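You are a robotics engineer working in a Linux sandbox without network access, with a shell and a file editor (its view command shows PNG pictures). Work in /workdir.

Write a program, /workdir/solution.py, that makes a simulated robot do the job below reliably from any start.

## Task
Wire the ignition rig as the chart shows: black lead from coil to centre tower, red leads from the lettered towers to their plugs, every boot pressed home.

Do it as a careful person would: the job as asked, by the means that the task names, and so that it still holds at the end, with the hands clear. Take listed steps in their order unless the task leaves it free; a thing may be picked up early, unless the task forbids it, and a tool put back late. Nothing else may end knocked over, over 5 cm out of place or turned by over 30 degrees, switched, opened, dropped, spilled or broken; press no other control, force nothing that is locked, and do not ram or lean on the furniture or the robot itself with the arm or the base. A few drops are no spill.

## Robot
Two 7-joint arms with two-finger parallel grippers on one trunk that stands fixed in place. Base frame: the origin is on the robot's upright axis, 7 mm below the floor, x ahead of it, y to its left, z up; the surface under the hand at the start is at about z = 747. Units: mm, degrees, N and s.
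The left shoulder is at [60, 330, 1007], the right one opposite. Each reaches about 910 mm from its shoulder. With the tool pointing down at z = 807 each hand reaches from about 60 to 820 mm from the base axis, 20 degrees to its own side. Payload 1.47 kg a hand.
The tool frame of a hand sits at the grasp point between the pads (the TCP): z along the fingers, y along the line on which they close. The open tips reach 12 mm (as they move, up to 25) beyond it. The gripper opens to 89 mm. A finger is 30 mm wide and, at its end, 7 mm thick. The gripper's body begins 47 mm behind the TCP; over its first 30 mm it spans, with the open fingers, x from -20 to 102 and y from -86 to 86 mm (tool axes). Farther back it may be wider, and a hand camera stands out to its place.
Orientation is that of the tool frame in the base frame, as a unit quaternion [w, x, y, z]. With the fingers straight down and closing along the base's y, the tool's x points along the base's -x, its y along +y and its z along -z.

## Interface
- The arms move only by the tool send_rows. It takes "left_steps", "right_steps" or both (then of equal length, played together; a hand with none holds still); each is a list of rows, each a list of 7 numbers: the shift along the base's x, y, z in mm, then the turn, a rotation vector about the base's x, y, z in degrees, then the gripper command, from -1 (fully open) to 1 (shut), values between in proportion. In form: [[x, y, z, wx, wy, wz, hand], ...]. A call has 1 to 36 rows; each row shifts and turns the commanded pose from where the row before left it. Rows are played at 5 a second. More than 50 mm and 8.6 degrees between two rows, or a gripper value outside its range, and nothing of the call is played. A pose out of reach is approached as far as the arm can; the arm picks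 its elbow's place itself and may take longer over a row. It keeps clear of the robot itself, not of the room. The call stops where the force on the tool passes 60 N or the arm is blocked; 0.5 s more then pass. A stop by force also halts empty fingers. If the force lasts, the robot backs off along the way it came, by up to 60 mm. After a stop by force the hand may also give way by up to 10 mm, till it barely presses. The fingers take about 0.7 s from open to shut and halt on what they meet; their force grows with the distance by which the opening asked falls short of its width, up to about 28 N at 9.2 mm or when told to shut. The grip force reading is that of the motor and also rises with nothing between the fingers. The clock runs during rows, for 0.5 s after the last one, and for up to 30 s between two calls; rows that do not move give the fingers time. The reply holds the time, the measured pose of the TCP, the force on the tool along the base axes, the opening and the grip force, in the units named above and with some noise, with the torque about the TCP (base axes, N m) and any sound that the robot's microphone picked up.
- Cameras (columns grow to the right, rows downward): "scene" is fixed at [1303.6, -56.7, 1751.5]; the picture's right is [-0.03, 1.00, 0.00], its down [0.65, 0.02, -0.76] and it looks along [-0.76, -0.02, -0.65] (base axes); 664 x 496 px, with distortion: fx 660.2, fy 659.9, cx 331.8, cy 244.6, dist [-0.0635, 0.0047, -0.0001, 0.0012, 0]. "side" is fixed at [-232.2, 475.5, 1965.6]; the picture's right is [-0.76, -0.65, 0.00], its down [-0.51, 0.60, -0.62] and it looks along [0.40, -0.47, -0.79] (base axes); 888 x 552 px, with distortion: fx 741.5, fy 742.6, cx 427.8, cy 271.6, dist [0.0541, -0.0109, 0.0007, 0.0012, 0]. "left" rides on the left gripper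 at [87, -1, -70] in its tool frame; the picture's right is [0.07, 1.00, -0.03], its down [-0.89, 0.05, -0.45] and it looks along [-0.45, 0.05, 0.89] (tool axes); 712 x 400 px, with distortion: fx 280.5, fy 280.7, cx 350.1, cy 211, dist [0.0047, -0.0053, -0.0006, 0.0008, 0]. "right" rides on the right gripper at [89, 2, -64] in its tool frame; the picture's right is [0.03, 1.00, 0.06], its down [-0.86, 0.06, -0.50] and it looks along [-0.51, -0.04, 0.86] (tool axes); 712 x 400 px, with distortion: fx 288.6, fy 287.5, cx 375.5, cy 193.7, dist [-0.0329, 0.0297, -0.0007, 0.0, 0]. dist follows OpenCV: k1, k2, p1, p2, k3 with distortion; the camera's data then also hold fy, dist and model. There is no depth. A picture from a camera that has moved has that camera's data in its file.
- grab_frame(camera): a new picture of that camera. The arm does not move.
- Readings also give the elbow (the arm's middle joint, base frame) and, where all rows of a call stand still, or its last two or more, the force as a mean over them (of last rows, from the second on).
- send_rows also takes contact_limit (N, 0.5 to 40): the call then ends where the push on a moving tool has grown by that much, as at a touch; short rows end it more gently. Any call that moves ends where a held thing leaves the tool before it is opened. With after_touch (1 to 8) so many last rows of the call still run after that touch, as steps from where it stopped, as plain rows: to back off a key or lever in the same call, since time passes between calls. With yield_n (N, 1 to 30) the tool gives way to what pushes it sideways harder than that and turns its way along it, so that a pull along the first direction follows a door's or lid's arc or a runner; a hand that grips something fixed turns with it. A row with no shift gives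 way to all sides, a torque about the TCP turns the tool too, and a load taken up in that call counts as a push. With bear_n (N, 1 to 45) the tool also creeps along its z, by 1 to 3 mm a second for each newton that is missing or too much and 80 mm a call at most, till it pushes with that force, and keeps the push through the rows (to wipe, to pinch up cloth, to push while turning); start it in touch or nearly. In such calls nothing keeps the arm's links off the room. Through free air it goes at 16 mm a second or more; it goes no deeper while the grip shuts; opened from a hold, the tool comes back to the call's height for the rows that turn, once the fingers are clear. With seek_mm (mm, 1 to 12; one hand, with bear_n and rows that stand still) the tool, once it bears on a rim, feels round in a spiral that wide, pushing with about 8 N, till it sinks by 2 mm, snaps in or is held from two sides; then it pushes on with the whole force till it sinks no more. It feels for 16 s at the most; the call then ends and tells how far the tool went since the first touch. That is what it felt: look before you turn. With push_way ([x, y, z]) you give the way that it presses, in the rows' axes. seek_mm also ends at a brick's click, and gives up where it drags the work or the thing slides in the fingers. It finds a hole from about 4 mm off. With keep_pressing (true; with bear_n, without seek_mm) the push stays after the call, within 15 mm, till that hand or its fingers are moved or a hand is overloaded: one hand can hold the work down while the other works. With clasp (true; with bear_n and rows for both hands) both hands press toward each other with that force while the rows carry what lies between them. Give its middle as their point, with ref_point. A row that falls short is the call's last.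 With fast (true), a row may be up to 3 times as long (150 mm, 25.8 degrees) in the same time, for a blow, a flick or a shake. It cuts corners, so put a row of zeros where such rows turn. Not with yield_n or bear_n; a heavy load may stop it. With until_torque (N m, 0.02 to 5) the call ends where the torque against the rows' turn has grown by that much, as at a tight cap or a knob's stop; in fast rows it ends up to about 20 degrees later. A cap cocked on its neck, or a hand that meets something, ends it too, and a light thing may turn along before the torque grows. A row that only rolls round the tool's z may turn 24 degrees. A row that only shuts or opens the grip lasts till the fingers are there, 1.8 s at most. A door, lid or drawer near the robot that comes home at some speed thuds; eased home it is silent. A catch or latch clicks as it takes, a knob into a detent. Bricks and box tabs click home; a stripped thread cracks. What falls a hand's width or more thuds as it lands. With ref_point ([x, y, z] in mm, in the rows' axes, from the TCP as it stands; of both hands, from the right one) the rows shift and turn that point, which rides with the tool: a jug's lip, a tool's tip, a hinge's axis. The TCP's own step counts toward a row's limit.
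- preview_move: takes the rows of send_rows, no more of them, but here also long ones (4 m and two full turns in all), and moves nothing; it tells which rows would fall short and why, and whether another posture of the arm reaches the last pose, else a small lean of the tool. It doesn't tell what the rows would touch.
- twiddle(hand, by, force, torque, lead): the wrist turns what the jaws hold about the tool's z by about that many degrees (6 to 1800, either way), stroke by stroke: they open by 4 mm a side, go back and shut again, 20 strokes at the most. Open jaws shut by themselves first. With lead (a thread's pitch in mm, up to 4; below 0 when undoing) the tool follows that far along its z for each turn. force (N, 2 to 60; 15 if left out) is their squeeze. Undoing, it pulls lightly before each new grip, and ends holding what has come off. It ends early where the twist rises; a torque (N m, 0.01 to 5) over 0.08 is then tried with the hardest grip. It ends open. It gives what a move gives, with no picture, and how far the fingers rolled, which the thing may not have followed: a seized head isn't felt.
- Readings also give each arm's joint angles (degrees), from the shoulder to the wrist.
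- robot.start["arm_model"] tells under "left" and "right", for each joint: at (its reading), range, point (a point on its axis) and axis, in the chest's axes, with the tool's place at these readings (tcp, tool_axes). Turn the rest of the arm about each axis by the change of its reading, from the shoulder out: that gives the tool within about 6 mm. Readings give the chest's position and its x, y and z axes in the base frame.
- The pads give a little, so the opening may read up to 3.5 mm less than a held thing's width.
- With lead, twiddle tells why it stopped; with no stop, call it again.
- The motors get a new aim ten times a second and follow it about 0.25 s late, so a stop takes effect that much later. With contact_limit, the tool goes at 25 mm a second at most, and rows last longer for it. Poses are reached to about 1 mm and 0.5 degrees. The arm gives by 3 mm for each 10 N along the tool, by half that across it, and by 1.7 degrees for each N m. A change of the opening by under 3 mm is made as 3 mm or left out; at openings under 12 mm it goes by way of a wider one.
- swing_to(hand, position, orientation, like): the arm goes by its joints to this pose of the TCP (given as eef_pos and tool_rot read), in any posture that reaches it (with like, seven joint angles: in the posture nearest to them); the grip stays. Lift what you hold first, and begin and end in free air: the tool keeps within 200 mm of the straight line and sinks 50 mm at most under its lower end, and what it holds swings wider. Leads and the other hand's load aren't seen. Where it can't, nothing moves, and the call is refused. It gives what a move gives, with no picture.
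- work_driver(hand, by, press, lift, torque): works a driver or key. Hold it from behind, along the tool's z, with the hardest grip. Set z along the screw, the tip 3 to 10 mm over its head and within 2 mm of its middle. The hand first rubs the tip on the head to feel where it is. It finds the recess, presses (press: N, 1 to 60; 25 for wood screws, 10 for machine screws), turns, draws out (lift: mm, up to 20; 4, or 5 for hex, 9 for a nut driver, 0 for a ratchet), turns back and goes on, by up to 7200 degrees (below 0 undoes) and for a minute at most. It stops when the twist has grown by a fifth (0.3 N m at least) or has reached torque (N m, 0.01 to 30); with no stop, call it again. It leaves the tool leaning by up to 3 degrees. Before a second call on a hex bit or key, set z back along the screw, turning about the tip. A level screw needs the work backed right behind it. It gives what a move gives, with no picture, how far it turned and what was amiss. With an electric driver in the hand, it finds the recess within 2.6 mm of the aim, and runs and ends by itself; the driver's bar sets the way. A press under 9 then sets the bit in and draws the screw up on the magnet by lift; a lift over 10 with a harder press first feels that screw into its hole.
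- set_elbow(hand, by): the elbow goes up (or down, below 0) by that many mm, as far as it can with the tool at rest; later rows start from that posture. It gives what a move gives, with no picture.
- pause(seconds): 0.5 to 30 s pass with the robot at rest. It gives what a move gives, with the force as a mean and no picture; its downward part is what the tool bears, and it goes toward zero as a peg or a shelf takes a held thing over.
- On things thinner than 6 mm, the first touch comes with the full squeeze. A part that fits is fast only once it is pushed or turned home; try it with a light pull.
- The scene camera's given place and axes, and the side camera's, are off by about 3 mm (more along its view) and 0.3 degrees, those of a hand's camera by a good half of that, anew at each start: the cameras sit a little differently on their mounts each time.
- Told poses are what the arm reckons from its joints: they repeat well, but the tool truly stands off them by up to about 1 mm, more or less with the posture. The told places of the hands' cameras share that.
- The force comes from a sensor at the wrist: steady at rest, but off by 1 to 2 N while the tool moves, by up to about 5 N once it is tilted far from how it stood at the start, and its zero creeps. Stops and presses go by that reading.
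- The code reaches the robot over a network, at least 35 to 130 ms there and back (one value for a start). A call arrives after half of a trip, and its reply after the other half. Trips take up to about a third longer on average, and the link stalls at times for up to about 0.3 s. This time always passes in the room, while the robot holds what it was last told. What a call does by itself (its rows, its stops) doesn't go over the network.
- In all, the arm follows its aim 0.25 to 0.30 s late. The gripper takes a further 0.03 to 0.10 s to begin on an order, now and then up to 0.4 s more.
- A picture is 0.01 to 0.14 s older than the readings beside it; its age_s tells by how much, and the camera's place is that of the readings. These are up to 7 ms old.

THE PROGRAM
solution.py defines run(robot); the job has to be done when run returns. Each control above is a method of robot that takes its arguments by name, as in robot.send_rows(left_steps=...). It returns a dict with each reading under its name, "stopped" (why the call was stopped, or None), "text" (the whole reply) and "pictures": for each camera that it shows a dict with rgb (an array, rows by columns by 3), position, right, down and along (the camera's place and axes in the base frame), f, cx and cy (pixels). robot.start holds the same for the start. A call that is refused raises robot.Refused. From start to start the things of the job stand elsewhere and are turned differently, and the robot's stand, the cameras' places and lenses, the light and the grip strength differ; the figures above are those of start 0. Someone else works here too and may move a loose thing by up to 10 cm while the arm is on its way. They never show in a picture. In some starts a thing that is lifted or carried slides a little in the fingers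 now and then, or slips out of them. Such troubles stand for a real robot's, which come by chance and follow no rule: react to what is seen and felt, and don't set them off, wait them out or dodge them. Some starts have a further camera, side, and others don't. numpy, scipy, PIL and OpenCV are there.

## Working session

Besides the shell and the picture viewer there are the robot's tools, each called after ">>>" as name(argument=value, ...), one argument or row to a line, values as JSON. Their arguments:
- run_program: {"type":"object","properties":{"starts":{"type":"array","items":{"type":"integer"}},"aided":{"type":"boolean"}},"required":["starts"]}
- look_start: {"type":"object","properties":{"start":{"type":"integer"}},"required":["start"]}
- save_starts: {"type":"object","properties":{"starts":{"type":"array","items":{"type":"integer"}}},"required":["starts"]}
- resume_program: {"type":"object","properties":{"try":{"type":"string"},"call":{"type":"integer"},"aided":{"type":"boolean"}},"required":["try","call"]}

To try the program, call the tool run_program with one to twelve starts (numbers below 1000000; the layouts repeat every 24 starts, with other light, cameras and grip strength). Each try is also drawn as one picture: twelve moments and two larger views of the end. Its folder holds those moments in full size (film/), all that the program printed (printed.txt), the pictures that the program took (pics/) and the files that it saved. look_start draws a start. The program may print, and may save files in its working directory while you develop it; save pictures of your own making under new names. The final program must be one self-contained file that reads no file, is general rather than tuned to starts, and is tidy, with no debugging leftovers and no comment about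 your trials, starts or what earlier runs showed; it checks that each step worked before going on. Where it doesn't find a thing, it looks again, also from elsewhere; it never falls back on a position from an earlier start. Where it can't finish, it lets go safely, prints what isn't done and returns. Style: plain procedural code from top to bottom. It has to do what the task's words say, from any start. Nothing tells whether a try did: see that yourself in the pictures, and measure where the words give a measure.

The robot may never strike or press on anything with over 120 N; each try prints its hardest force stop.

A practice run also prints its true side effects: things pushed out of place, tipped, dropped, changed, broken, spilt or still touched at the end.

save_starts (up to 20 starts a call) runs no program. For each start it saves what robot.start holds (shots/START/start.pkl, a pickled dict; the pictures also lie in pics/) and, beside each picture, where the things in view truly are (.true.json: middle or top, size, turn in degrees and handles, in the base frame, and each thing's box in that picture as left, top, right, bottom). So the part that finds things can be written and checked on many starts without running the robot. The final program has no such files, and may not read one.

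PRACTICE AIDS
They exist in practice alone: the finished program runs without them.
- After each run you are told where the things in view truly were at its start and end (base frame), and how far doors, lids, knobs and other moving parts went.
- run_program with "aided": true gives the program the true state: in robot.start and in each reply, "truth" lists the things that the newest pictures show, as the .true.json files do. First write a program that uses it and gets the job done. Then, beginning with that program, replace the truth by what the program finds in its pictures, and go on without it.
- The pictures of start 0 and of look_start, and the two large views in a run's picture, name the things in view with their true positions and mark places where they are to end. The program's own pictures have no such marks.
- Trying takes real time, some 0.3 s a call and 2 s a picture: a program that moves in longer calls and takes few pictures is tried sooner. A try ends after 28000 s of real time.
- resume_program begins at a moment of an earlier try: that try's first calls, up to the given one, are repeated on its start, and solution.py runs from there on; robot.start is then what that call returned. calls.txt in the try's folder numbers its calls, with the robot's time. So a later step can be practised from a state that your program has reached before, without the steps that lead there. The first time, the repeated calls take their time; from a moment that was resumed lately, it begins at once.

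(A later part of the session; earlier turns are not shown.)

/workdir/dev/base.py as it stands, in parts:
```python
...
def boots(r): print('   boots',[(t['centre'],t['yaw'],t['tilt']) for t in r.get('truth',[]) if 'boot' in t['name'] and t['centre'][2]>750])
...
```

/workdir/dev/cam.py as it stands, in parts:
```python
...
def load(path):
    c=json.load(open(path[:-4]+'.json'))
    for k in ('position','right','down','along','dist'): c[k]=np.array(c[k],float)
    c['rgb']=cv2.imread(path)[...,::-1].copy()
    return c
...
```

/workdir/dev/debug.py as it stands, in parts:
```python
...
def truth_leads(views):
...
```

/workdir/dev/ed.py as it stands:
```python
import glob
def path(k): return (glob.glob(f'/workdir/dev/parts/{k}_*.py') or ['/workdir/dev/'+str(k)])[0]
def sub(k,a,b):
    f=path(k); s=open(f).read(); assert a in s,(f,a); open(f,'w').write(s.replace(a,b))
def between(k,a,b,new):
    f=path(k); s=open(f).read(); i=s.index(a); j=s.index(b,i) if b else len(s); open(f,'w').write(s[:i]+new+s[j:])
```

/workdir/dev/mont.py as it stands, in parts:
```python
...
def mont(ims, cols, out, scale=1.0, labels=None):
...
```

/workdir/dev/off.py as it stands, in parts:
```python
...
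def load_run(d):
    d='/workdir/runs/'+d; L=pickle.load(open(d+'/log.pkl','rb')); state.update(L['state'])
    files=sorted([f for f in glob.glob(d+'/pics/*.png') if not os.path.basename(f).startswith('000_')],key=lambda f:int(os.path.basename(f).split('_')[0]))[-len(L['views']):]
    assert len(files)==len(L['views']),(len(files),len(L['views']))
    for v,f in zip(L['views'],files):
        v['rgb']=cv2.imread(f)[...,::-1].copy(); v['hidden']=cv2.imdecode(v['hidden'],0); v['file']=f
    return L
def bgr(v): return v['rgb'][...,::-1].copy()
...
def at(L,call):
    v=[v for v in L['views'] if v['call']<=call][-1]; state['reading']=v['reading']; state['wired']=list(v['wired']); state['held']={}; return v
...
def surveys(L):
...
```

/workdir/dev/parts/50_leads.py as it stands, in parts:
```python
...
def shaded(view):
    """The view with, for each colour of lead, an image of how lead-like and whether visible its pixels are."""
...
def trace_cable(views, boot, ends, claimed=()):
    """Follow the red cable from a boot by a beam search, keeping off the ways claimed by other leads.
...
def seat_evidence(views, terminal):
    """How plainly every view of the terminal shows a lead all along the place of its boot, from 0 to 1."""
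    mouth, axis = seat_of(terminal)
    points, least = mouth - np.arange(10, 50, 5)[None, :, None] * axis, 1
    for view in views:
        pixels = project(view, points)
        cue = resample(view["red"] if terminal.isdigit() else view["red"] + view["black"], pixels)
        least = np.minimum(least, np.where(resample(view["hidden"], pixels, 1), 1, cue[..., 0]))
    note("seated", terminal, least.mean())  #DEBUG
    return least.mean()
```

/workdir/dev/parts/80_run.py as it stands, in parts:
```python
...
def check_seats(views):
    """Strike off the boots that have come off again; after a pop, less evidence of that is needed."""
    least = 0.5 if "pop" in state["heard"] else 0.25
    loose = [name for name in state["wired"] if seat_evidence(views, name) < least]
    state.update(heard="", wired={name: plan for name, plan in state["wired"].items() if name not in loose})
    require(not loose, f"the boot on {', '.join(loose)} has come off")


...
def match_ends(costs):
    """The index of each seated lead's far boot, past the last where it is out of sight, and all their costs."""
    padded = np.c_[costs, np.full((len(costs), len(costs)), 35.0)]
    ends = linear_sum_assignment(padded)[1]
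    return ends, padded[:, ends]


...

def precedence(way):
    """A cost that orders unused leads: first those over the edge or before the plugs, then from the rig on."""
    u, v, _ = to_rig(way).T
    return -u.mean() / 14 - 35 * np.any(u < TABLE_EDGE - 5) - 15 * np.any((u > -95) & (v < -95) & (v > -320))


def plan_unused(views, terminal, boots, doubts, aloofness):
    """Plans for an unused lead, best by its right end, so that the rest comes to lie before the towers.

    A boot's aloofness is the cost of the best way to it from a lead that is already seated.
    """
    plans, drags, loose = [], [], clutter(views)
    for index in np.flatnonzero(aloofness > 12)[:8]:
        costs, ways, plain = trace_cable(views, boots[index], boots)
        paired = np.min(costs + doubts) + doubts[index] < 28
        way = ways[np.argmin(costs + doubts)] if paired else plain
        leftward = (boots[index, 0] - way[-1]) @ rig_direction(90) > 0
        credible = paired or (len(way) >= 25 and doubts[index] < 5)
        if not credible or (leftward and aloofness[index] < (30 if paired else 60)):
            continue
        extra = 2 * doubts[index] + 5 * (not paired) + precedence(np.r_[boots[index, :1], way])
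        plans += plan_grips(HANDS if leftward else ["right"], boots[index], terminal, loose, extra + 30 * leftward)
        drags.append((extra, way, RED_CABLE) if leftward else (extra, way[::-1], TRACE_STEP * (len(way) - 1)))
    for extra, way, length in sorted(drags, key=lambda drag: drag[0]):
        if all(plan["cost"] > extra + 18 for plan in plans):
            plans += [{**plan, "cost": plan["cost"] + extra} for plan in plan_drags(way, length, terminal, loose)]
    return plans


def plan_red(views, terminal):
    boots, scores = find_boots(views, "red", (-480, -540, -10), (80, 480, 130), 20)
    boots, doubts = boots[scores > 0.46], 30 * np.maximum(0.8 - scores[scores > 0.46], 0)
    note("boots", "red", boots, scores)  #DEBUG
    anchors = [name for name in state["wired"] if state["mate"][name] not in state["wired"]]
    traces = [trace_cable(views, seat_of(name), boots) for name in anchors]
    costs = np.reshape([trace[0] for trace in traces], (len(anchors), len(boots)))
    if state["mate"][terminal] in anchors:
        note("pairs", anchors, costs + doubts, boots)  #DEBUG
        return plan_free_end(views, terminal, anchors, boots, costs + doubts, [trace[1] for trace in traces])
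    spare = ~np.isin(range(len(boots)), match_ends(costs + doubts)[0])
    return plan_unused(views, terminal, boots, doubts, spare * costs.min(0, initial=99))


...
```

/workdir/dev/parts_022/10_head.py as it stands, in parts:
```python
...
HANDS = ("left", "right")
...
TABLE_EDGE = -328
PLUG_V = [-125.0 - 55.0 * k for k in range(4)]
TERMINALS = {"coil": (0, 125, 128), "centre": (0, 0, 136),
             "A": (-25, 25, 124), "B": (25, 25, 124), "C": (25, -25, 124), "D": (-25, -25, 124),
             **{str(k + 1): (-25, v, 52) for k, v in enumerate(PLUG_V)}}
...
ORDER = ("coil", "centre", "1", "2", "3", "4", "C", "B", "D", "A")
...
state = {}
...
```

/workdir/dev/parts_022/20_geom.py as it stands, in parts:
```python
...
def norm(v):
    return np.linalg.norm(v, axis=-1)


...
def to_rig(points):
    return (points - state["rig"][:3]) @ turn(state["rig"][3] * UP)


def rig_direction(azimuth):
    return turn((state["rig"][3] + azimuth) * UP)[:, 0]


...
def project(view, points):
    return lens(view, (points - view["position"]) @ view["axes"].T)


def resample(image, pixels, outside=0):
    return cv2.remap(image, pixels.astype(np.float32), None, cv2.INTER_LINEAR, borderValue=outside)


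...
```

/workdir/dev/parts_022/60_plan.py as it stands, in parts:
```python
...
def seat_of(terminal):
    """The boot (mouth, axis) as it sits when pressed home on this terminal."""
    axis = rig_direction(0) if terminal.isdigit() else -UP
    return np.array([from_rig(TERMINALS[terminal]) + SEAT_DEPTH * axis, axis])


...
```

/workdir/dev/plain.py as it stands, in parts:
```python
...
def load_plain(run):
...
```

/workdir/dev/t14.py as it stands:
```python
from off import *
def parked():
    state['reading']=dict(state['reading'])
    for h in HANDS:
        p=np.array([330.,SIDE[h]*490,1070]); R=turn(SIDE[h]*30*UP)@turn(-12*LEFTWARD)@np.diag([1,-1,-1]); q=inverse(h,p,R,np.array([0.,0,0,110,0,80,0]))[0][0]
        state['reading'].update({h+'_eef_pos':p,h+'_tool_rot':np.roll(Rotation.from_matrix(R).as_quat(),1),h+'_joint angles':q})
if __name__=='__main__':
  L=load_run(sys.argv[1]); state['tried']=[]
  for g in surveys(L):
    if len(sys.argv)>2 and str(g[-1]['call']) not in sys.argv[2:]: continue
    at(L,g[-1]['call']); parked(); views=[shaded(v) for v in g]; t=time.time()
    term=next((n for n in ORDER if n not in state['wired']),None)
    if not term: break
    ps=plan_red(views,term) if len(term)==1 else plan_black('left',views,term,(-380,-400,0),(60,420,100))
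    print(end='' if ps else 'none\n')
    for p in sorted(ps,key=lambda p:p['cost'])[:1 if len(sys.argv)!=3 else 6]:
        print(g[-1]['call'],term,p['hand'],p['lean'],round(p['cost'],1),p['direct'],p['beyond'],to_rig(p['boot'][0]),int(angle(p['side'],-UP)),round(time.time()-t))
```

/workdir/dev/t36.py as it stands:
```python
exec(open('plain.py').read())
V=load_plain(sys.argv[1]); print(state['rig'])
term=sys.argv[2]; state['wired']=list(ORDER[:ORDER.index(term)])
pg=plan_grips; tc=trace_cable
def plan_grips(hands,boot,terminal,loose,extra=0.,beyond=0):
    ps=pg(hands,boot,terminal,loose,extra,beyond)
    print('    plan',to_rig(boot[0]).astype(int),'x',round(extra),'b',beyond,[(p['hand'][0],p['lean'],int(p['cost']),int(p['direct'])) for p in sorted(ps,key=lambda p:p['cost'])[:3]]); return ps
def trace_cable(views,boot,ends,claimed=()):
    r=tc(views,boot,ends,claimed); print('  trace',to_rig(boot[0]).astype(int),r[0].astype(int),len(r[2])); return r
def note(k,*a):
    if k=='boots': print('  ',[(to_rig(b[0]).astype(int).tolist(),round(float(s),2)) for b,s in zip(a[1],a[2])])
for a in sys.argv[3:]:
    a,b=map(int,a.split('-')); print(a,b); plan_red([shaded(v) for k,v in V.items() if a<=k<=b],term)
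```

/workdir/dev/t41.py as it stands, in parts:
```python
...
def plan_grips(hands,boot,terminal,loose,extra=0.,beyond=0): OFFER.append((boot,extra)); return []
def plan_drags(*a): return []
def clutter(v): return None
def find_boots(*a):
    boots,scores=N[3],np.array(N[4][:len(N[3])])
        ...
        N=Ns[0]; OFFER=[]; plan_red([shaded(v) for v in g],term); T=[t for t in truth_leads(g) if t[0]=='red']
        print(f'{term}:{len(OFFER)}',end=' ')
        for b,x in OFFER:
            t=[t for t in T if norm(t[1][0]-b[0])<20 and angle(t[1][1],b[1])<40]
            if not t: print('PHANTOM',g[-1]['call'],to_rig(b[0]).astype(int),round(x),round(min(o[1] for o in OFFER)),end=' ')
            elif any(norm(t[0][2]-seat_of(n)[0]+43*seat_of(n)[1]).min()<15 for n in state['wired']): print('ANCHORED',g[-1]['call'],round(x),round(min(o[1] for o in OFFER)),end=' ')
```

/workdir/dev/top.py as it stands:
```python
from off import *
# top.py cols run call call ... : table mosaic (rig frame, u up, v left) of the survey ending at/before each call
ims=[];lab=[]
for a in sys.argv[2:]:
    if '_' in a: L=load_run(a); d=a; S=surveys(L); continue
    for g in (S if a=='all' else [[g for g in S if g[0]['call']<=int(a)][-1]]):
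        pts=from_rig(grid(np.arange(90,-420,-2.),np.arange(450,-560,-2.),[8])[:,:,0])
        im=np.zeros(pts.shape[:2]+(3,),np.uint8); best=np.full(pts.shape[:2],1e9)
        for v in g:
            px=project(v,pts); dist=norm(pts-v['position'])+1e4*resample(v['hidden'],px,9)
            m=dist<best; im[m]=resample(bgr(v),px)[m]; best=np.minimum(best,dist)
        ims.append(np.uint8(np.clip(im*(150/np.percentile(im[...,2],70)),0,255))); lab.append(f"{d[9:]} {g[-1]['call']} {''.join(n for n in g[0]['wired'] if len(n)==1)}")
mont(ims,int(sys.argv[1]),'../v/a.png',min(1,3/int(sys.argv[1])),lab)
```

View /workdir/v/a.png

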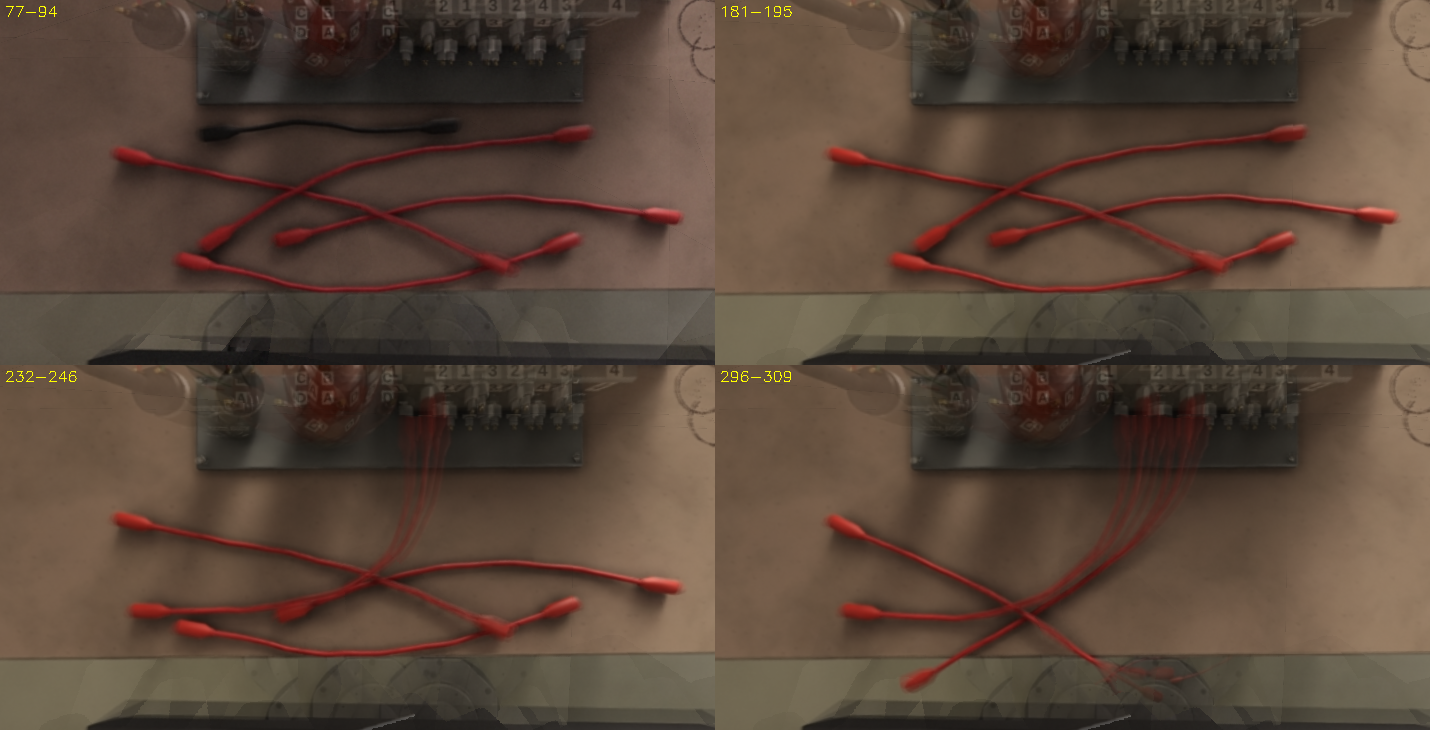

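```bash
cd /workdir/dev; cat > t42.py <<'E'
exec(open('plain.py').read())
def leads(g):
    out=[]
    for v in g[::-1]:
        for t in v['truth'] or []:
            if t['name']=='red ignition lead':
                c=to_rig(np.array(t['centre'],float))
                if all(norm(c-o[0])>4 for o in out):
                    e=to_rig(np.unique(np.array(t['corners']),axis=0)); out.append((c,e[np.argsort(e[:,1])]))
    return out
for run in sorted(os.listdir('../runs')):
    if not '013'<=run[:3]<='022' or not os.path.exists(f'../runs/{run}/log.pkl'): continue
    L=pickle.load(open(f'../runs/{run}/log.pkl','rb')); state.update(L['state'])
    try: S=surveys(L)
    except Exception: continue
    for a,b in zip(S,S[1:]):
        new=[n for n in b[0]['wired'] if n not in a[0]['wired'] and n in '123']
        if len(new)!=1: continue
        A,B=leads(a),leads(b)
        free=lambda X:[l for l in X if not np.any((l[1][:,0]>-70)&(l[1][:,2]>40))]
        A,B=free(A),free(B)
        if len(A)!=len(B)+1 or not B: print(run,new,'count',len(A),len(B),[l[0].astype(int)[0] for l in A]); continue
        C=np.array([[norm(x[0]-y[0])+norm(x[1][0]-y[1][0])+norm(x[1][-1]-y[1][-1]) for y in B] for x in A]); i,j=linear_sum_assignment(C)
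        t=A[[k for k in range(len(A)) if k not in i][0]]
        U=lambda l:np.array([l[1][-1][0],l[0][0],l[1][0][0]]).astype(int)
        mv=[(U(A[p]).tolist(),(U(B[q])-U(A[p])).tolist()) for p,q in zip(i,j) if abs(U(B[q])-U(A[p])).max()>20]
        print(run[9:],new[0],'push',int(PLUG_V[int(new[0])-1]-t[1][0][1]),U(t).tolist(),'front',min(int(U(l)@[.2,.6,.2]) for l in A),*mv)
E
python3 t42.py | sed 's/, /,/g'
```

```text
120 1 push 33 [-78,-75,-92] front -275
120 2 push 20 [-159,-200,-189] front -275
120 3 push 116 [-284,-186,-145] front -275
125 1 push 205 [-156,-137,-125] front -279
125 2 push 90 [-214,-175,-183] front -279
125 3 push 184 [-232,-237,-288] front -279
128 1 push 65 [-136,-116,-100] front -263
128 2 push 78 [-235,-205,-210] front -263
128 3 push 33 [-160,-160,-139] front -263
129 1 push 64 [-96,-135,-222] front -276
129 2 push 170 [-231,-200,-193] front -276
129 3 push 9 [-188,-171,-159] front -276
133 1 push 210 [-204,-205,-204] front -249 ([-188,-226,-335],[13,-25,2])
133 2 push 207 [-268,-249,-234] front -252 ([-175,-251,-333],[-370,-155,44])
133 3 push 67 [-51,-75,-80] front -410
250 1 push 225 [-238,-204,-222] front -295
250 2 push 61 [-185,-159,-166] front -295
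250 3 push 26 [-262,-254,-251] front -295
251 1 push 155 [-125,-108,-97] front -303
251 2 push 1 [-169,-204,-242] front -303 ([-223,-196,-170],[28,8,14])
251 3 push 231 [-195,-188,-156] front -303
253 1 push 211 [-204,-204,-205] front -249 ([-196,-217,-322],[13,-38,-11])
253 2 push 158 [-274,-241,-189] front -256 ([-183,-255,-333],[-113,-130,-170])
253 3 push 71 [-78,-113,-150] front -390
254 1 push 76 [-153,-139,-129] front -270
254 2 push 95 [-211,-162,-183] front -270
254 3 push 44 [-285,-262,-245] front -270
257 1 push 180 [-124,-114,-98] front -254
257 2 push 193 [-191,-184,-183] front -254
257 3 push 46 [-218,-221,-215] front -255
259 1 push 273 [-164,-149,-146] front -292
259 2 push 121 [-257,-223,-229] front -292
259 3 push -41 [-223,-242,-266] front -292
260 1 push 306 [-265,-219,-211] front -253 ([-261,-252,-248],[-3,-23,-5]) ([-208,-235,-287],[-13,-35,-1])
260 2 push 160 [-221,-270,-288] front -268
260 3 push 37 [-139,-160,-146] front -268
262 1 push 187 [-237,-153,-111] front -297
262 2 push 30 [-145,-200,-269] front -297
262 3 push 200 [-253,-214,-226] front -297
1010 1 push 268 [-147,-184,-163] front -284
1010 2 push 205 [-225,-214,-218] front -284
1010 3 push 82 [-253,-248,-266] front -284
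1014 1 push 197 [-191,-156,-131] front -239
1014 2 push 234 [-226,-193,-182] front -239
1014 3 push -1 [-247,-242,-233] front -241
1015 1 push 274 [-190,-172,-159] front -290
1015 2 push 146 [-231,-232,-234] front -290
1015 3 push 1 [-272,-260,-253] front -290
1021 1 push 87 [-195,-172,-156] front -248
1021 2 push 155 [-206,-203,-204] front -248
1021 3 push 69 [-31,-90,-85] front -248
1023 1 push 80 [-86,-121,-157] front -287
1023 2 push 171 [-219,-210,-205] front -287
1023 3 push 51 [-243,-248,-254] front -287
1024 1 push 139 [-170,-133,-101] front -237
1024 2 push 65 [-257,-231,-239] front -237
1024 3 push 150 [-216,-216,-222] front -217
021_start1029 ['1'] count 3 3 [np.int64(-297),np.int64(-180),np.int64(-149)]
1029 2 push 2 [-219,-180,-183] front -298
1029 3 push 110 [-164,-149,-138] front -298
1029 1 push 102 [-131,-141,-144] front -255
1029 1 push 99 [-145,-142,-163] front -255
2400 1 push 31 [-77,-75,-92] front -294
2400 2 push 177 [-306,-202,-134] front -294
2400 3 push -46 [-162,-217,-244] front -294
2401 1 push 268 [-166,-108,-68] front -294
2401 2 push 103 [-202,-186,-173] front -294
2401 3 push 39 [-314,-270,-226] front -294
2404 1 push 276 [-293,-320,-319] front -314
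2404 2 push 65 [-240,-183,-134] front -249
2404 3 push 141 [-182,-208,-225] front -250
2406 1 push 196 [-190,-156,-132] front -239 ([-147,-185,-226],[-46,-34,3])
2406 2 push 144 [-193,-219,-223] front -239
2406 3 push 177 [-225,-194,-184] front -239
2413 1 push 176 [-29,-104,-139] front -248
2413 2 push 16 [-174,-165,-162] front -248
2413 3 push 100 [-203,-202,-203] front -248
2420 1 push 141 [-139,-168,-140] front -254
2420 2 push 249 [-266,-219,-214] front -254 ([-216,-239,-288],[-1,-21,-1])
2420 3 push 110 [-217,-260,-289] front -258
022_start2421 ['1'] count 3 3 [np.int64(-297),np.int64(-179),np.int64(-149)]
2421 2 push 166 [-164,-149,-139] front -298
2421 3 push -57 [-219,-190,-171] front -298
```

```bash
cd /workdir/dev; cat > t43.py <<'E'
exec(open('plain.py').read())
V=load_plain('025_start7216'); state['wired']=list(ORDER[:9]); ims=[]
for lo,hi in((566,578),(625,637)):
  for k,v in V.items():
    if lo<=k<=hi:
        v=shaded(v); m,a=seat_of('4'); px=project(v,m-np.arange(10,50,5)[None,:,None]*a)
        print(k,resample(v['red'],px)[0,:,0],resample(v['hidden'],px,1)[0])
        c=px[0,3]; im=cv2.resize(cv2.getRectSubPix(bgr(v),(79,79),tuple(map(float,c))),None,fx=3,fy=3)
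        for q in px[0]: cv2.circle(im,tuple((3*(q-c+39)+1).astype(int)),1,(255,255,0),-1)
        ims.append(im)
mont(ims,6,'/workdir/v/a.png')
E
python3 t43.py
```

```text
566 [0. 0. 1. 1. 1. 1. 1. 1.] [1 1 0 0 0 0 0 0]
568 [1. 1. 1. 1. 1. 1. 1. 1.] [0 0 0 0 0 0 0 0]
570 [0. 0. 0. 0. 0. 0. 0. 0.] [1 1 1 1 1 1 1 1]
573 [1. 1. 1. 1. 1. 1. 1. 1.] [0 0 0 0 0 0 0 0]
576 [1. 1. 1. 1. 1. 1. 1. 1.] [0 0 0 0 0 0 0 0]
578 [0.1 0.2 0.3 0.4 0.4 0.4 0.5 0.6] [0 0 0 0 0 0 0 0]
625 [0. 0. 1. 1. 1. 1. 1. 1.] [1 1 0 0 0 0 0 0]
627 [1. 1. 1. 1. 1. 1. 1. 1.] [0 0 0 0 0 0 0 0]
629 [0. 0. 0. 0. 0. 0. 0. 0.] [1 1 1 1 1 1 1 1]
632 [1. 1. 1. 1. 1. 1. 1. 1.] [0 0 0 0 0 0 0 0]
635 [1. 1. 1. 1. 1. 1. 1. 1.] [0 0 0 0 0 0 0 0]
637 [0.4 0.2 0.2 0.2 0.2 0.2 0.2 0.4] [0 0 0 0 0 0 0 0]
```

View /workdir/v/a.png

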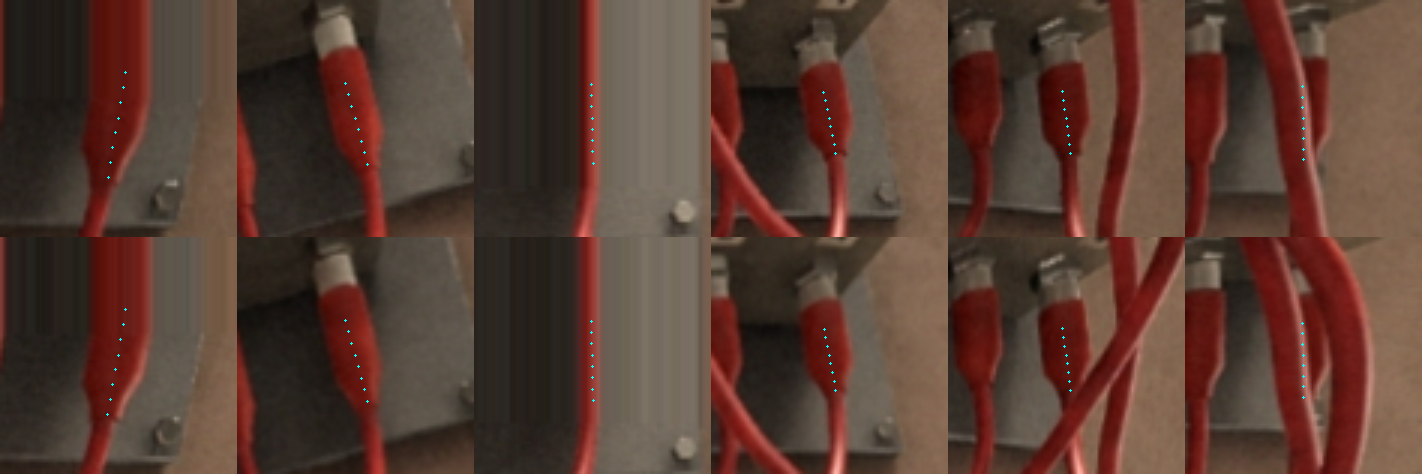

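```bash
cd /workdir/dev; cat > t44.py <<'E'
exec(open('plain.py').read())
out=[]
def rec(views,name):
    m,a=seat_of(name); P=m-np.arange(10,50,5)[None,:,None]*a; r=[]
    for v in views:
        px=project(v,P); im=(v['red'] if name.isdigit() else v['red']+v['black'])[...,0].copy()
        r.append([np.where(resample(v['hidden'],px,1),np.nan,np.minimum(resample(i,px),1))[0] for i in(im,cv2.dilate(im,np.ones((5,5))))])
    return np.array(r)
for run in sys.argv[2:]:
    try: L=load_run(run)
    except Exception: continue
    for g in surveys(L):
        at(L,g[-1]['call']); views=[shaded(v) for v in g]; T=truth_leads(g)
        for name in ORDER:
            on=any(norm(t[1][0]-seat_of(name)[0])<8 for t in T)
            out.append((run,g[-1]['call'],name,on,name in state['wired'],rec(views,name)))
pickle.dump(out,open(sys.argv[1],'wb'))
E
export OMP_NUM_THREADS=1 OPENBLAS_NUM_THREADS=1
(python3 t44.py /tmp/s1.pkl $(ls ../runs | grep -E '^022|017_start25') &  python3 t44.py /tmp/s2.pkl $(ls ../runs | grep -E '^021|017_start26'); wait)
cat > t45.py <<'E'
import pickle,numpy as np,warnings; warnings.simplefilter('ignore'); np.set_printoptions(precision=2,suppress=True,linewidth=200)
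out=sum((pickle.load(open(f,'rb')) for f in('/tmp/s1.pkl','/tmp/s2.pkl')),[])
srt=lambda r:np.sort(np.nan_to_num(r,nan=1),0)
F={'min':lambda r:srt(r[:,0])[0].mean(),'2nd':lambda r:srt(r[:,0])[1].mean(),'two':lambda r:srt(r[:,0])[:2].mean(),'dilmin':lambda r:srt(r[:,1])[0].mean(),'diltwo':lambda r:srt(r[:,1])[:2].mean()}
for grp in (('1','2','3','4'),tuple('ABCD'),('coil','centre')):
    O=[o for o in out if o[2] in grp]; print(grp,'views',np.bincount([int((~np.isnan(o[5][:,0])).all(1).sum()) for o in O]))
    for k,f in F.items():
        on=np.array([f(o[5]) for o in O if o[3]]); off=np.array([f(o[5]) for o in O if not o[3] and not o[4]]); pop=np.array([f(o[5]) for o in O if not o[3] and o[4]])
        print('  ',k,'on',np.percentile(on,[0,1,5]),'off',np.percentile(off,[50,95,99,100]),'pop',np.sort(pop)[:12])
E
python3 t45.py
```

```text
('1', '2', '3', '4') views [  0   0   3 138 428 409 126]
   min on [0.43 0.72 0.91] off [0.   0.03 0.09 0.25] pop [0.   0.03 0.04 1.   1.   1.   1.   1.   1.   1.  ]
   2nd on [0.86 0.94 0.97] off [0.   0.04 0.19 0.33] pop [0.   0.04 0.05 1.   1.   1.   1.   1.   1.   1.  ]
   two on [0.69 0.83 0.94] off [0.   0.04 0.13 0.28] pop [0.   0.04 0.04 1.   1.   1.   1.   1.   1.   1.  ]
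   dilmin on [0.88 0.95 0.96] off [0.   0.07 0.28 0.5 ] pop [0.   0.07 0.07 1.   1.   1.   1.   1.   1.   1.  ]
   diltwo on [0.94 0.97 0.98] off [0.   0.08 0.34 0.53] pop [0.   0.07 0.08 1.   1.   1.   1.   1.   1.   1.  ]
('A', 'B', 'C', 'D') views [ 56 149 409 315 175]
   min on [0.6  0.67 0.75] off [0.19 0.49 0.63 0.95] pop [0.88 0.89 0.92 0.93 0.94 0.94 0.96 0.97 0.98 0.98 0.99 1.  ]
   2nd on [0.83 0.86 0.96] off [0.44 0.87 1.   1.  ] pop [1. 1. 1. 1. 1. 1. 1. 1. 1. 1. 1. 1.]
   two on [0.76 0.79 0.86] off [0.34 0.64 0.78 0.98] pop [0.94 0.95 0.96 0.96 0.97 0.97 0.98 0.98 0.99 0.99 1.   1.  ]
   dilmin on [0.92 0.94 0.96] off [0.38 0.78 0.89 1.  ] pop [0.96 0.97 0.98 1.   1.   1.   1.   1.   1.   1.   1.   1.  ]
   diltwo on [0.96 0.97 0.98] off [0.55 0.87 0.93 1.  ] pop [0.98 0.98 0.99 1.   1.   1.   1.   1.   1.   1.   1.   1.  ]
('coil', 'centre') views [  0  43 381  95  33]
   min on [0.61 0.63 0.71] off [0.02 0.22 0.24 0.24] pop []
   2nd on [0.74 0.78 0.8 ] off [0.29 0.7  0.93 1.  ] pop []
   two on [0.69 0.71 0.76] off [0.17 0.39 0.57 0.61] pop []
   dilmin on [0.76 0.8  0.84] off [0.1  0.47 0.5  0.5 ] pop []
   diltwo on [0.83 0.84 0.88] off [0.35 0.59 0.7  0.7 ] pop []
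```

```bash
cd /workdir/dev; python3 - <<'E'
from ed import *
sub(50,'''        cue = resample(view["red"] if terminal.isdigit() else view["red"] + view["black"], pixels)
        least = np.minimum(least, np.where(resample(view["hidden"], pixels, 1), 1, cue[..., 0]))
''','''        cue = cv2.dilate(view["red"] if terminal.isdigit() else view["red"] + view["black"], np.ones((5, 5)))
        least = np.minimum(least, np.where(resample(view["hidden"], pixels, 1), 1, resample(cue, pixels)[..., 0]))
''')
sub(80,'least = 0.5 if "pop" in state["heard"] else 0.25','least = 0.72 if "pop" in state["heard"] else 0.5')
between(80,'def precedence(','        plans += plan_grips(HANDS if leftward','''def precedence(way, terminal):
    """A cost that orders the unused leads, so that none gets shoved off the table.

    First come those at the edge or before the plugs, then those near the rig that need little pushing along.
    """
    u, v, _ = to_rig(way).T
    peril = np.interp(u.min() - TABLE_EDGE, (-6, -4, 15, 35), (35, 14, 12, 0))
    in_the_way = np.any((u > -95) & (v < -95) & (v > -320))
    push = max(TERMINALS[terminal][1] - v.min(), 0)
    return (push / 110) ** 2 - u.mean() / 14 - peril - 15 * in_the_way


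def plan_unused(views, terminal, boots, doubts, choices):
    """Plans for an unused lead, best by its right end, so that the rest comes to lie before the towers."""
    plans, drags, loose = [], [], clutter(views)
    for index in choices:
        costs, ways, plain = trace_cable(views, boots[index], boots)
        paired = np.min(costs + doubts) + doubts[index] < 28
        way = ways[np.argmin(costs + doubts)] if paired else plain
        if not paired and (len(way) < 25 or doubts[index] > 5):
            continue
        leftward = (boots[index, 0] - way[-1]) @ rig_direction(90) > 0
        extra = doubts[index] + 8 * (not paired) + precedence(np.r_[boots[index, :1], way], terminal)
''')
sub(80,'''    spare = ~np.isin(range(len(boots)), match_ends(costs + doubts)[0])
    return plan_unused(views, terminal, boots, doubts, spare * costs.min(0, initial=99))
''','''    spare = np.all(costs.T > match_ends(costs + doubts)[1].diagonal() + 8, 1)
    return plan_unused(views, terminal, boots, doubts, np.flatnonzero(spare)[:8])
''')
sub('t41.py',"print(f'{term}:{len(OFFER)}',end=' ')","""print(f'{term}:{len(OFFER)}',end=' ')
        P=[n[2] for n in L['notes'] if n[0]=='plan' and n[1]==N[1]]
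        if OFFER and P:
            b=min(OFFER,key=lambda o:o[1])[0]
            if norm(b[0]-P[0]['boot'][0])>25: print(to_rig(P[0]['boot'][0]).astype(int)[:2].tolist(),'>',to_rig(b[0]).astype(int)[:2].tolist(),end=' ',sep='')""")
E
export OMP_NUM_THREADS=1 OPENBLAS_NUM_THREADS=1
(python3 t41.py $(ls ../runs | grep -E '^022|017_start25') >/tmp/o1 2>&1 &  python3 t41.py $(ls ../runs | grep -E '^021|017_start26') >/tmp/o2 2>&1; wait); cat /tmp/o1 /tmp/o2
```

```text
 017_start250 1:8 1:8 [-228, -394]>[-170, -284] 2:5 3:3 [-250, -304]>[-311, -452] 4:2 
 017_start251 1:8 [-94, -326]>[-247, -369] 2:6 [-248, -226]>[-247, -369] 3:4 [-146, -513]>[-247, -368] 4:2 
 017_start253 1:8 [-204, -383]>[-354, -229] 2:6 [-228, -436]>[-348, -244] 2:6 [-173, -383]>[-348, -244] 3:3 3:2 4:0 4:0 4:0 4:0 4:0 4:0 4:0 
 017_start254 1:8 [-125, -244]>[-315, -242] 2:5 [-200, -314]>[-315, -242] 3:4 [-240, -322]>[-315, -243] 4:2 
 017_start257 1:8 2:6 [-183, -420]>[-298, -335] 3:2 [-212, -327]>[-296, -336] 4:2 
 017_start259 1:8 [-144, -445]>[-272, -237] 2:6 [-230, -346]>[-271, -237] 3:4 PHANTOM 300 [-236  145    7] 57 20 4:2 
 022_start2400 1:8 2:5 [-129, -401]>[-318, -325] 3:2 [-259, -230]>[-318, -324] 4:2 
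 022_start2401 1:8 2:6 [-170, -330]>[-219, -319] 3:4 4:1 
 022_start2404 1:8 2:5 [-124, -290]>[-273, -265] 3:3 [-226, -424]>[-273, -266] 4:2 
 022_start2406 1:8 1:8 2:5 3:2 [-182, -455]>[-235, -277] 4:1 
 022_start2413 1:8 1:8 [-314, -166]>[-366, -224] 1:8 1:8 2:5 3:5 PHANTOM 355 [-200  120    7] 56 17 4:2 
 022_start2420 1:8 2:6 [-219, -476]>[-265, -384] PHANTOM 257 [-208  111    6] 57 23 3:2 [-262, -383]>[-244, -309] 4:1 
 022_start2421 1:8 2:5 [-137, -388]>[-168, -219] 3:3 4:2 4:2 
 017_start260 1:8 [-217, -477]>[-137, -318] 2:6 [-259, -376]>[-137, -318] 3:3 4:1 
 017_start261 
 017_start262 1:8 [-104, -358]>[-250, -339] 2:5 [-287, -252]>[-250, -338] 3:4 [-232, -479]>[-250, -339] 4:2 
 021_start1010 1:8 [-145, -431]>[-303, -350] 2:6 [-38, -122]>[-303, -350] 2:6 [-219, -429]>[-303, -349] 3:2 [-268, -360]>[-303, -350] 4:1 
 021_start1014 1:8 [-130, -365]>[-73, -263] 2:5 [-180, -457]>[-73, -263] 3:3 [-236, -275]>[-73, -262] ANCHORED 289 26 -4 4:1 [-119, -123]>[-74, -263] 4:1 [-123, -84]>[-75, -264] 4:1 
 021_start1015 1:8 [-161, -445]>[-251, -282] 2:5 [-237, -371]>[-251, -282] 3:3 4:1 
 021_start1021 1:8 1:8 1:8 [-286, -138]>[-366, -223] 1:8 [-156, -259]>[-71, -350] 2:6 [-203, -382]>[-71, -350] 3:4 [-38, -124]>[-71, -350] 3:4 4:2 [-39, -180]>[-228, -434] 4:2 [-40, -180]>[-228, -434] 4:2 [-38, -124]>[-228, -434] 4:2 [-38, -125]>[-228, -434] 4:2 [-103, -121]>[-228, -435] 1:3 [-102, -180]>[-135, -293] 
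 021_start1023 1:8 2:7 [-203, -398]>[-321, -430] PHANTOM 202 [-314 -407   26] 19 13 3:5 [-253, -333]>[-321, -429] PHANTOM 248 [-237  115    6] 54 11 4:2 
 021_start1024 1:8 2:4 3:4 [-38, -126]>[-222, -431] 3:4 4:2 
 021_start1029 1:8 2:4 3:4 4:2 [-47, -181]>[-301, -414] 4:2 [-43, -126]>[-300, -414] 4:2 4:2 [-40, -127]>[-205, -380] 4:2 [-105, -113]>[-205, -380] 1:3 4:2 [-47, -126]>[-205, -381] 4:2 [-39, -181]>[-205, -380] 4:2 [-44, -126]>[-205, -380] 4:2 [-43, -181]>[-205, -381] 4:2 [-102, -117]>[-205, -380] 1:4 4:1 [-39, -126]>[-205, -381] 4:2 
```

```bash
cd /workdir/dev; export OMP_NUM_THREADS=1 OPENBLAS_NUM_THREADS=1; python3 t36.py 025_start7222 1 181-195 | grep plan & python3 t36.py 025_start7222 3 296-309 312-324 > /tmp/o; wait; cat /tmp/o
```

```text
    plan [-256   72   10] x 53 b 0 [('r', 85, 55, 1), ('l', 85, 55, 1), ('r', 70, 56, 1)]
    plan [-264  173    9] x 44 b 0 [('r', 85, 46, 1), ('l', 85, 46, 1), ('r', 70, 47, 1)]
    plan [-136  290   10] x 45 b 0 [('l', 85, 46, 1), ('l', 70, 47, 1), ('r', 55, 49, 1)]
    plan [-281  206    9] x 41 b 0 [('r', 85, 44, 1), ('r', 70, 45, 1), ('l', 85, 46, 1)]
    plan [-252 -340    8] x 14 b 0 [('r', 85, 15, 1), ('r', 70, 16, 1), ('r', 55, 18, 1)]
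    plan [-106 -358    7] x 18 b 0 [('r', 85, 21, 1), ('r', 70, 22, 1), ('r', 55, 25, 1)]
    plan [-224 -482    7] x 29 b 0 [('r', 85, 30, 1), ('r', 70, 31, 1), ('r', 55, 34, 1)]
    plan [-294 -246   15] x 19 b 0 [('r', 85, 20, 1), ('r', 70, 21, 1), ('r', 55, 24, 1)]
[591.6 137.1 730.9   1.1]
296 309
   [([-373, 200, -12], 0.85), ([-262, 273, 8], 0.83), ([-138, 291, 9], 0.79)]
  trace [ -11 -125   52] [18  4 22] 43
  trace [ -11 -180   52] [ 5 26 99] 43
  trace [-138  291    9] [99 99 99] 43
    plan [-138  291    9] x 21 b 0 [('l', 85, 22, 1), ('l', 70, 23, 1), ('r', 55, 26, 1)]
    plan [-315  -38    8] x 5 b 189 [('l', 85, 20, 0), ('l', 70, 20, 0), ('l', 55, 20, 0)]
    plan [-290   -7   12] x 6 b 229 [('l', 85, 23, 0), ('l', 70, 23, 0), ('l', 55, 23, 0)]
    plan [-269   25    8] x 6 b 269 [('l', 55, 26, 0), ('l', 70, 27, 0), ('l', 85, 27, 0)]
    plan [-249   60    8] x 7 b 309 [('l', 70, 22, 0), ('l', 55, 22, 0), ('l', 85, 24, 0)]
312 324
   [([-373, 200, -13], 0.86), ([-262, 274, 8], 0.83), ([-138, 292, 9], 0.8)]
  trace [ -11 -125   52] [18  4 21] 43
  trace [ -11 -180   52] [ 5 25 93] 43
  trace [-138  292    9] [99 99 99] 43
    plan [-138  292    9] x 21 b 0 [('l', 85, 22, 1), ('l', 70, 23, 1), ('r', 55, 26, 1)]
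    plan [-314  -39    8] x 5 b 189 [('l', 85, 20, 0), ('l', 70, 20, 0), ('l', 55, 20, 0)]
    plan [-290   -7   10] x 6 b 229 [('l', 85, 23, 0), ('l', 70, 23, 0), ('l', 55, 23, 0)]
    plan [-269   26    8] x 6 b 269 [('l', 55, 27, 0), ('l', 70, 27, 0), ('l', 85, 27, 0)]
    plan [-249   60    8] x 7 b 309 [('l', 55, 23, 0), ('l', 70, 23, 0), ('l', 85, 25, 0)]
```

```bash
cd /workdir/dev; python3 - <<'E'
from ed import *
between(80,'def precedence(','def plan_unused','''def precedence(way, terminal, loose):
    """A cost that orders unused leads: first those over the edge or before the plugs, then from the rig on.

    A lead that has to be pushed far along bulges outwards, so it waits while another lies near the edge.
    """
    u, v, _ = to_rig(way).T
    overhangs, obstructs = np.any(u < TABLE_EDGE - 5), np.any((u > -95) & (v < -95) & (v > -320))
    exposure = min(np.all(to_rig(loose[:, :3])[:, :2] < (TABLE_EDGE + 45, 100), 1).sum() / 150, 1)
    bulge = (max(TERMINALS[terminal][1] - v.min(), 0) / 70) ** 2
    nearness = np.interp(u.mean() - TABLE_EDGE, (40, 65, 115, 170), (0, 1, 1, 0))
    return exposure * bulge * nearness - u.mean() / 14 - 35 * overhangs - 15 * obstructs


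''')
sub(80,"way], terminal)","way], terminal, loose)")
sub('t41.py',"def clutter(v): return None\n","")
E
cat > t46.py <<'E'
exec(open('plain.py').read())
L=load_run(sys.argv[1]); state['tried']=[]
exec(open('t36.py').read().split('\n',3)[3].split('for a in sys.argv')[0])
for g in surveys(L):
    if str(g[-1]['call']) not in sys.argv[2:]: continue
    at(L,g[-1]['call']); parked(); views=[shaded(v) for v in g]
    print([to_rig(np.unique(t[2],axis=0)).astype(int).tolist() for t in truth_leads(g) if t[0]=='red'])
    term=next((n for n in ORDER if n not in state['wired'] and len(n)==1),None); print(g[-1]['call'],term); plan_red(views,term)
E
export OMP_NUM_THREADS=1 OPENBLAS_NUM_THREADS=1; python3 t46.py 021_start1014 289 >/tmp/o & python3 t36.py 025_start7222 2 232-246 | grep plan; wait; cat /tmp/o; python3 top.py 2 021_start1014 289
```

```text
    plan [-283  207    9] x 52 b 0 [('r', 85, 55, 1), ('r', 70, 55, 1), ('l', 70, 56, 1)]
    plan [-252 -339    9] x 23 b 0 [('r', 85, 25, 1), ('r', 70, 25, 1), ('r', 55, 28, 1)]
    plan [-231 -481    7] x 37 b 0 [('r', 85, 38, 1), ('r', 70, 39, 1), ('r', 55, 42, 1)]
    plan [-293 -247   17] x 19 b 0 [('r', 85, 21, 1), ('r', 70, 22, 1), ('r', 55, 24, 1)]
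    plan [-271   69   10] x 67 b 0 [('r', 85, 70, 1), ('l', 85, 70, 1), ('r', 70, 71, 1)]
[[[-203, 242, 9], [-117, -114, 37], [-52, -125, 50]], [[-203, 242, 9], [-117, -114, 37], [-52, -125, 50]], [[-234, 168, 10], [-126, -168, 38], [-52, -180, 50]], [[-234, 168, 10], [-126, -168, 38], [-52, -180, 50]], [[-173, 237, 9], [-88, -223, 9]], [[-173, 237, 9], [-88, -223, 9]], [[-247, 235, 9], [-233, -233, 9]], [[-247, 235, 9], [-233, -233, 9]]]
289 3
   [([-245, 277, 8], 0.86), ([-236, -275, 8], 0.82), ([-178, 280, 8], 0.76), ([-73, -262, 8], 0.76), ([-194, 282, 8], 0.74), ([-233, -85, 11], 0.58), ([-243, 93, 9], 0.54)]
  trace [ -11 -124   52] [ 7 99 17 99  5 99 99] 43
  trace [ -11 -180   52] [43 99 95 99 65 99 99] 43
  trace [-236 -275    8] [ 4 99 21 99  5 99 99] 43
    plan [-236 -275    8] x 17 b 0 [('r', 85, 19, 1), ('r', 70, 20, 1), ('r', 55, 23, 1)]
  trace [-178  280    8] [99 99 99  4 99 99 99] 43
    plan [-178  280    8] x 26 b 0 [('r', 85, 30, 1), ('l', 85, 30, 1), ('l', 70, 31, 1)]
  trace [ -73 -262    8] [20 99  4 99 15 99 99] 43
    plan [ -73 -262    8] x -4 b 0 [('r', 85, 2, 1), ('r', 70, 3, 1), ('r', 55, 7, 1)]
  trace [-233  -85   11] [99 99 99 99 99 99 99] 43
  trace [-243   93    9] [99 99 99 99 99 99 99] 43
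```

View /workdir/v/a.png

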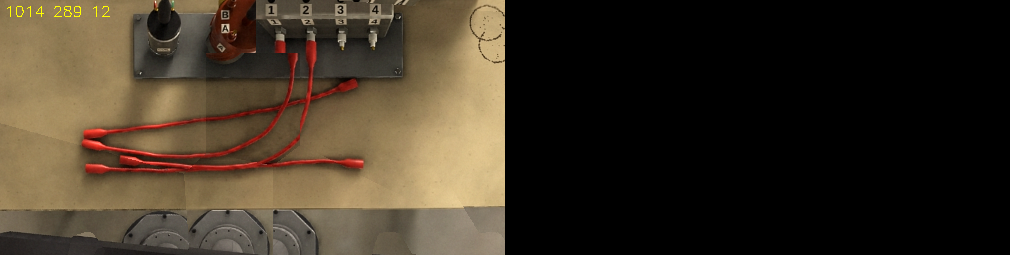

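```bash
cd /workdir/dev; python3 - <<'E'
import cv2,numpy as np,glob
ims=[]
for s in (7204,7211,7213):
    f=sorted(glob.glob(f'/workdir/runs/025_start{s}/pics/*.png')); ims+=[cv2.imread(f[-3]),cv2.imread(f[-2])]
    print(s,' '.join(x.split('/')[-1][:5].replace('_','') for x in f[28:]))
cv2.imwrite('/workdir/v/a.png',np.vstack([np.hstack([cv2.resize(i[:250,130:560],None,fx=1.6,fy=1.6) for i in ims[k:k+2]]) for k in (0,2,4)]))
E
```

```text
7204 123r 125r 180r 182r 184r 186r 188r 191r 197r 199r 228r 230r 232r 234r 236r 238r 244r 246r 274r 276r 278r 280r 282r 284r 290r 292r 321r 323r 325r 327r 329r 331r 337r 339r 370l 373l 375l 377l 380l 382l 391r 393r 434l 436l 438l 440l 443l 445l 450l 452l 484l 486l 488l 490l 493l 495l 517l 519l 521l 523l 526l 529l 538r 540r 575l 577l 579l 581l 585l 587l 610l 612l 614l 616l 619l 621l 645l 647l 649l 651l 654l 656l 662l 664l 691l 693l 695l 697l 701l 703l
7211 121r 123r 184r 186r 189r 191r 193r 195r 201r 203r 222r 224r 226r 228r 230r 232r 238r 240r 273r 275r 277r 280r 282r 284r 290r 292r 324r 326r 328r 330r 332r 334r 340r 342r 372r 374r 376r 378r 381r 383r 388r 390r 422l 424l 426l 428l 430l 432l 438l 440l 473l 475l 477l 479l 481l 483l 489l 491l 522l 524l 526l 528l 531l 533l 556l 558l 561l 563l 565l 567l 576r 578r 616l 618l 620l 622l 625l 627l 650l 652l 654l 656l 658l 660l 682l 684l 686l 688l 690l 692l 716l 718l 720l 722l 724l 726l 731l 733l 764l 766l 768l 770l 772l 774l
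7213 127r 129r 193r 195r 199r 202r 204r 206r 214r 216r 252r 255r 259r 262r 264r 266r 272r 274r 293r 296r 301r 304r 306r 308r 314r 316r 348r 350r 353r 356r 358r 360r 366r 368r 400r 402r 406r 409r 411r 413r 418r 420r 456l 458l 460l 463l 466l 468l 474l 476l 511l 513l 515l 518l 521l 523l 529l 531l 569l 571l 573l 576l 579l 581l 586l 588l 626l 628l 630l 633l 636l 638l 644l 646l 665l 667l 669l 672l 678l 680l 686l 688l 722l 724l 726l 729l 732l 734l
```

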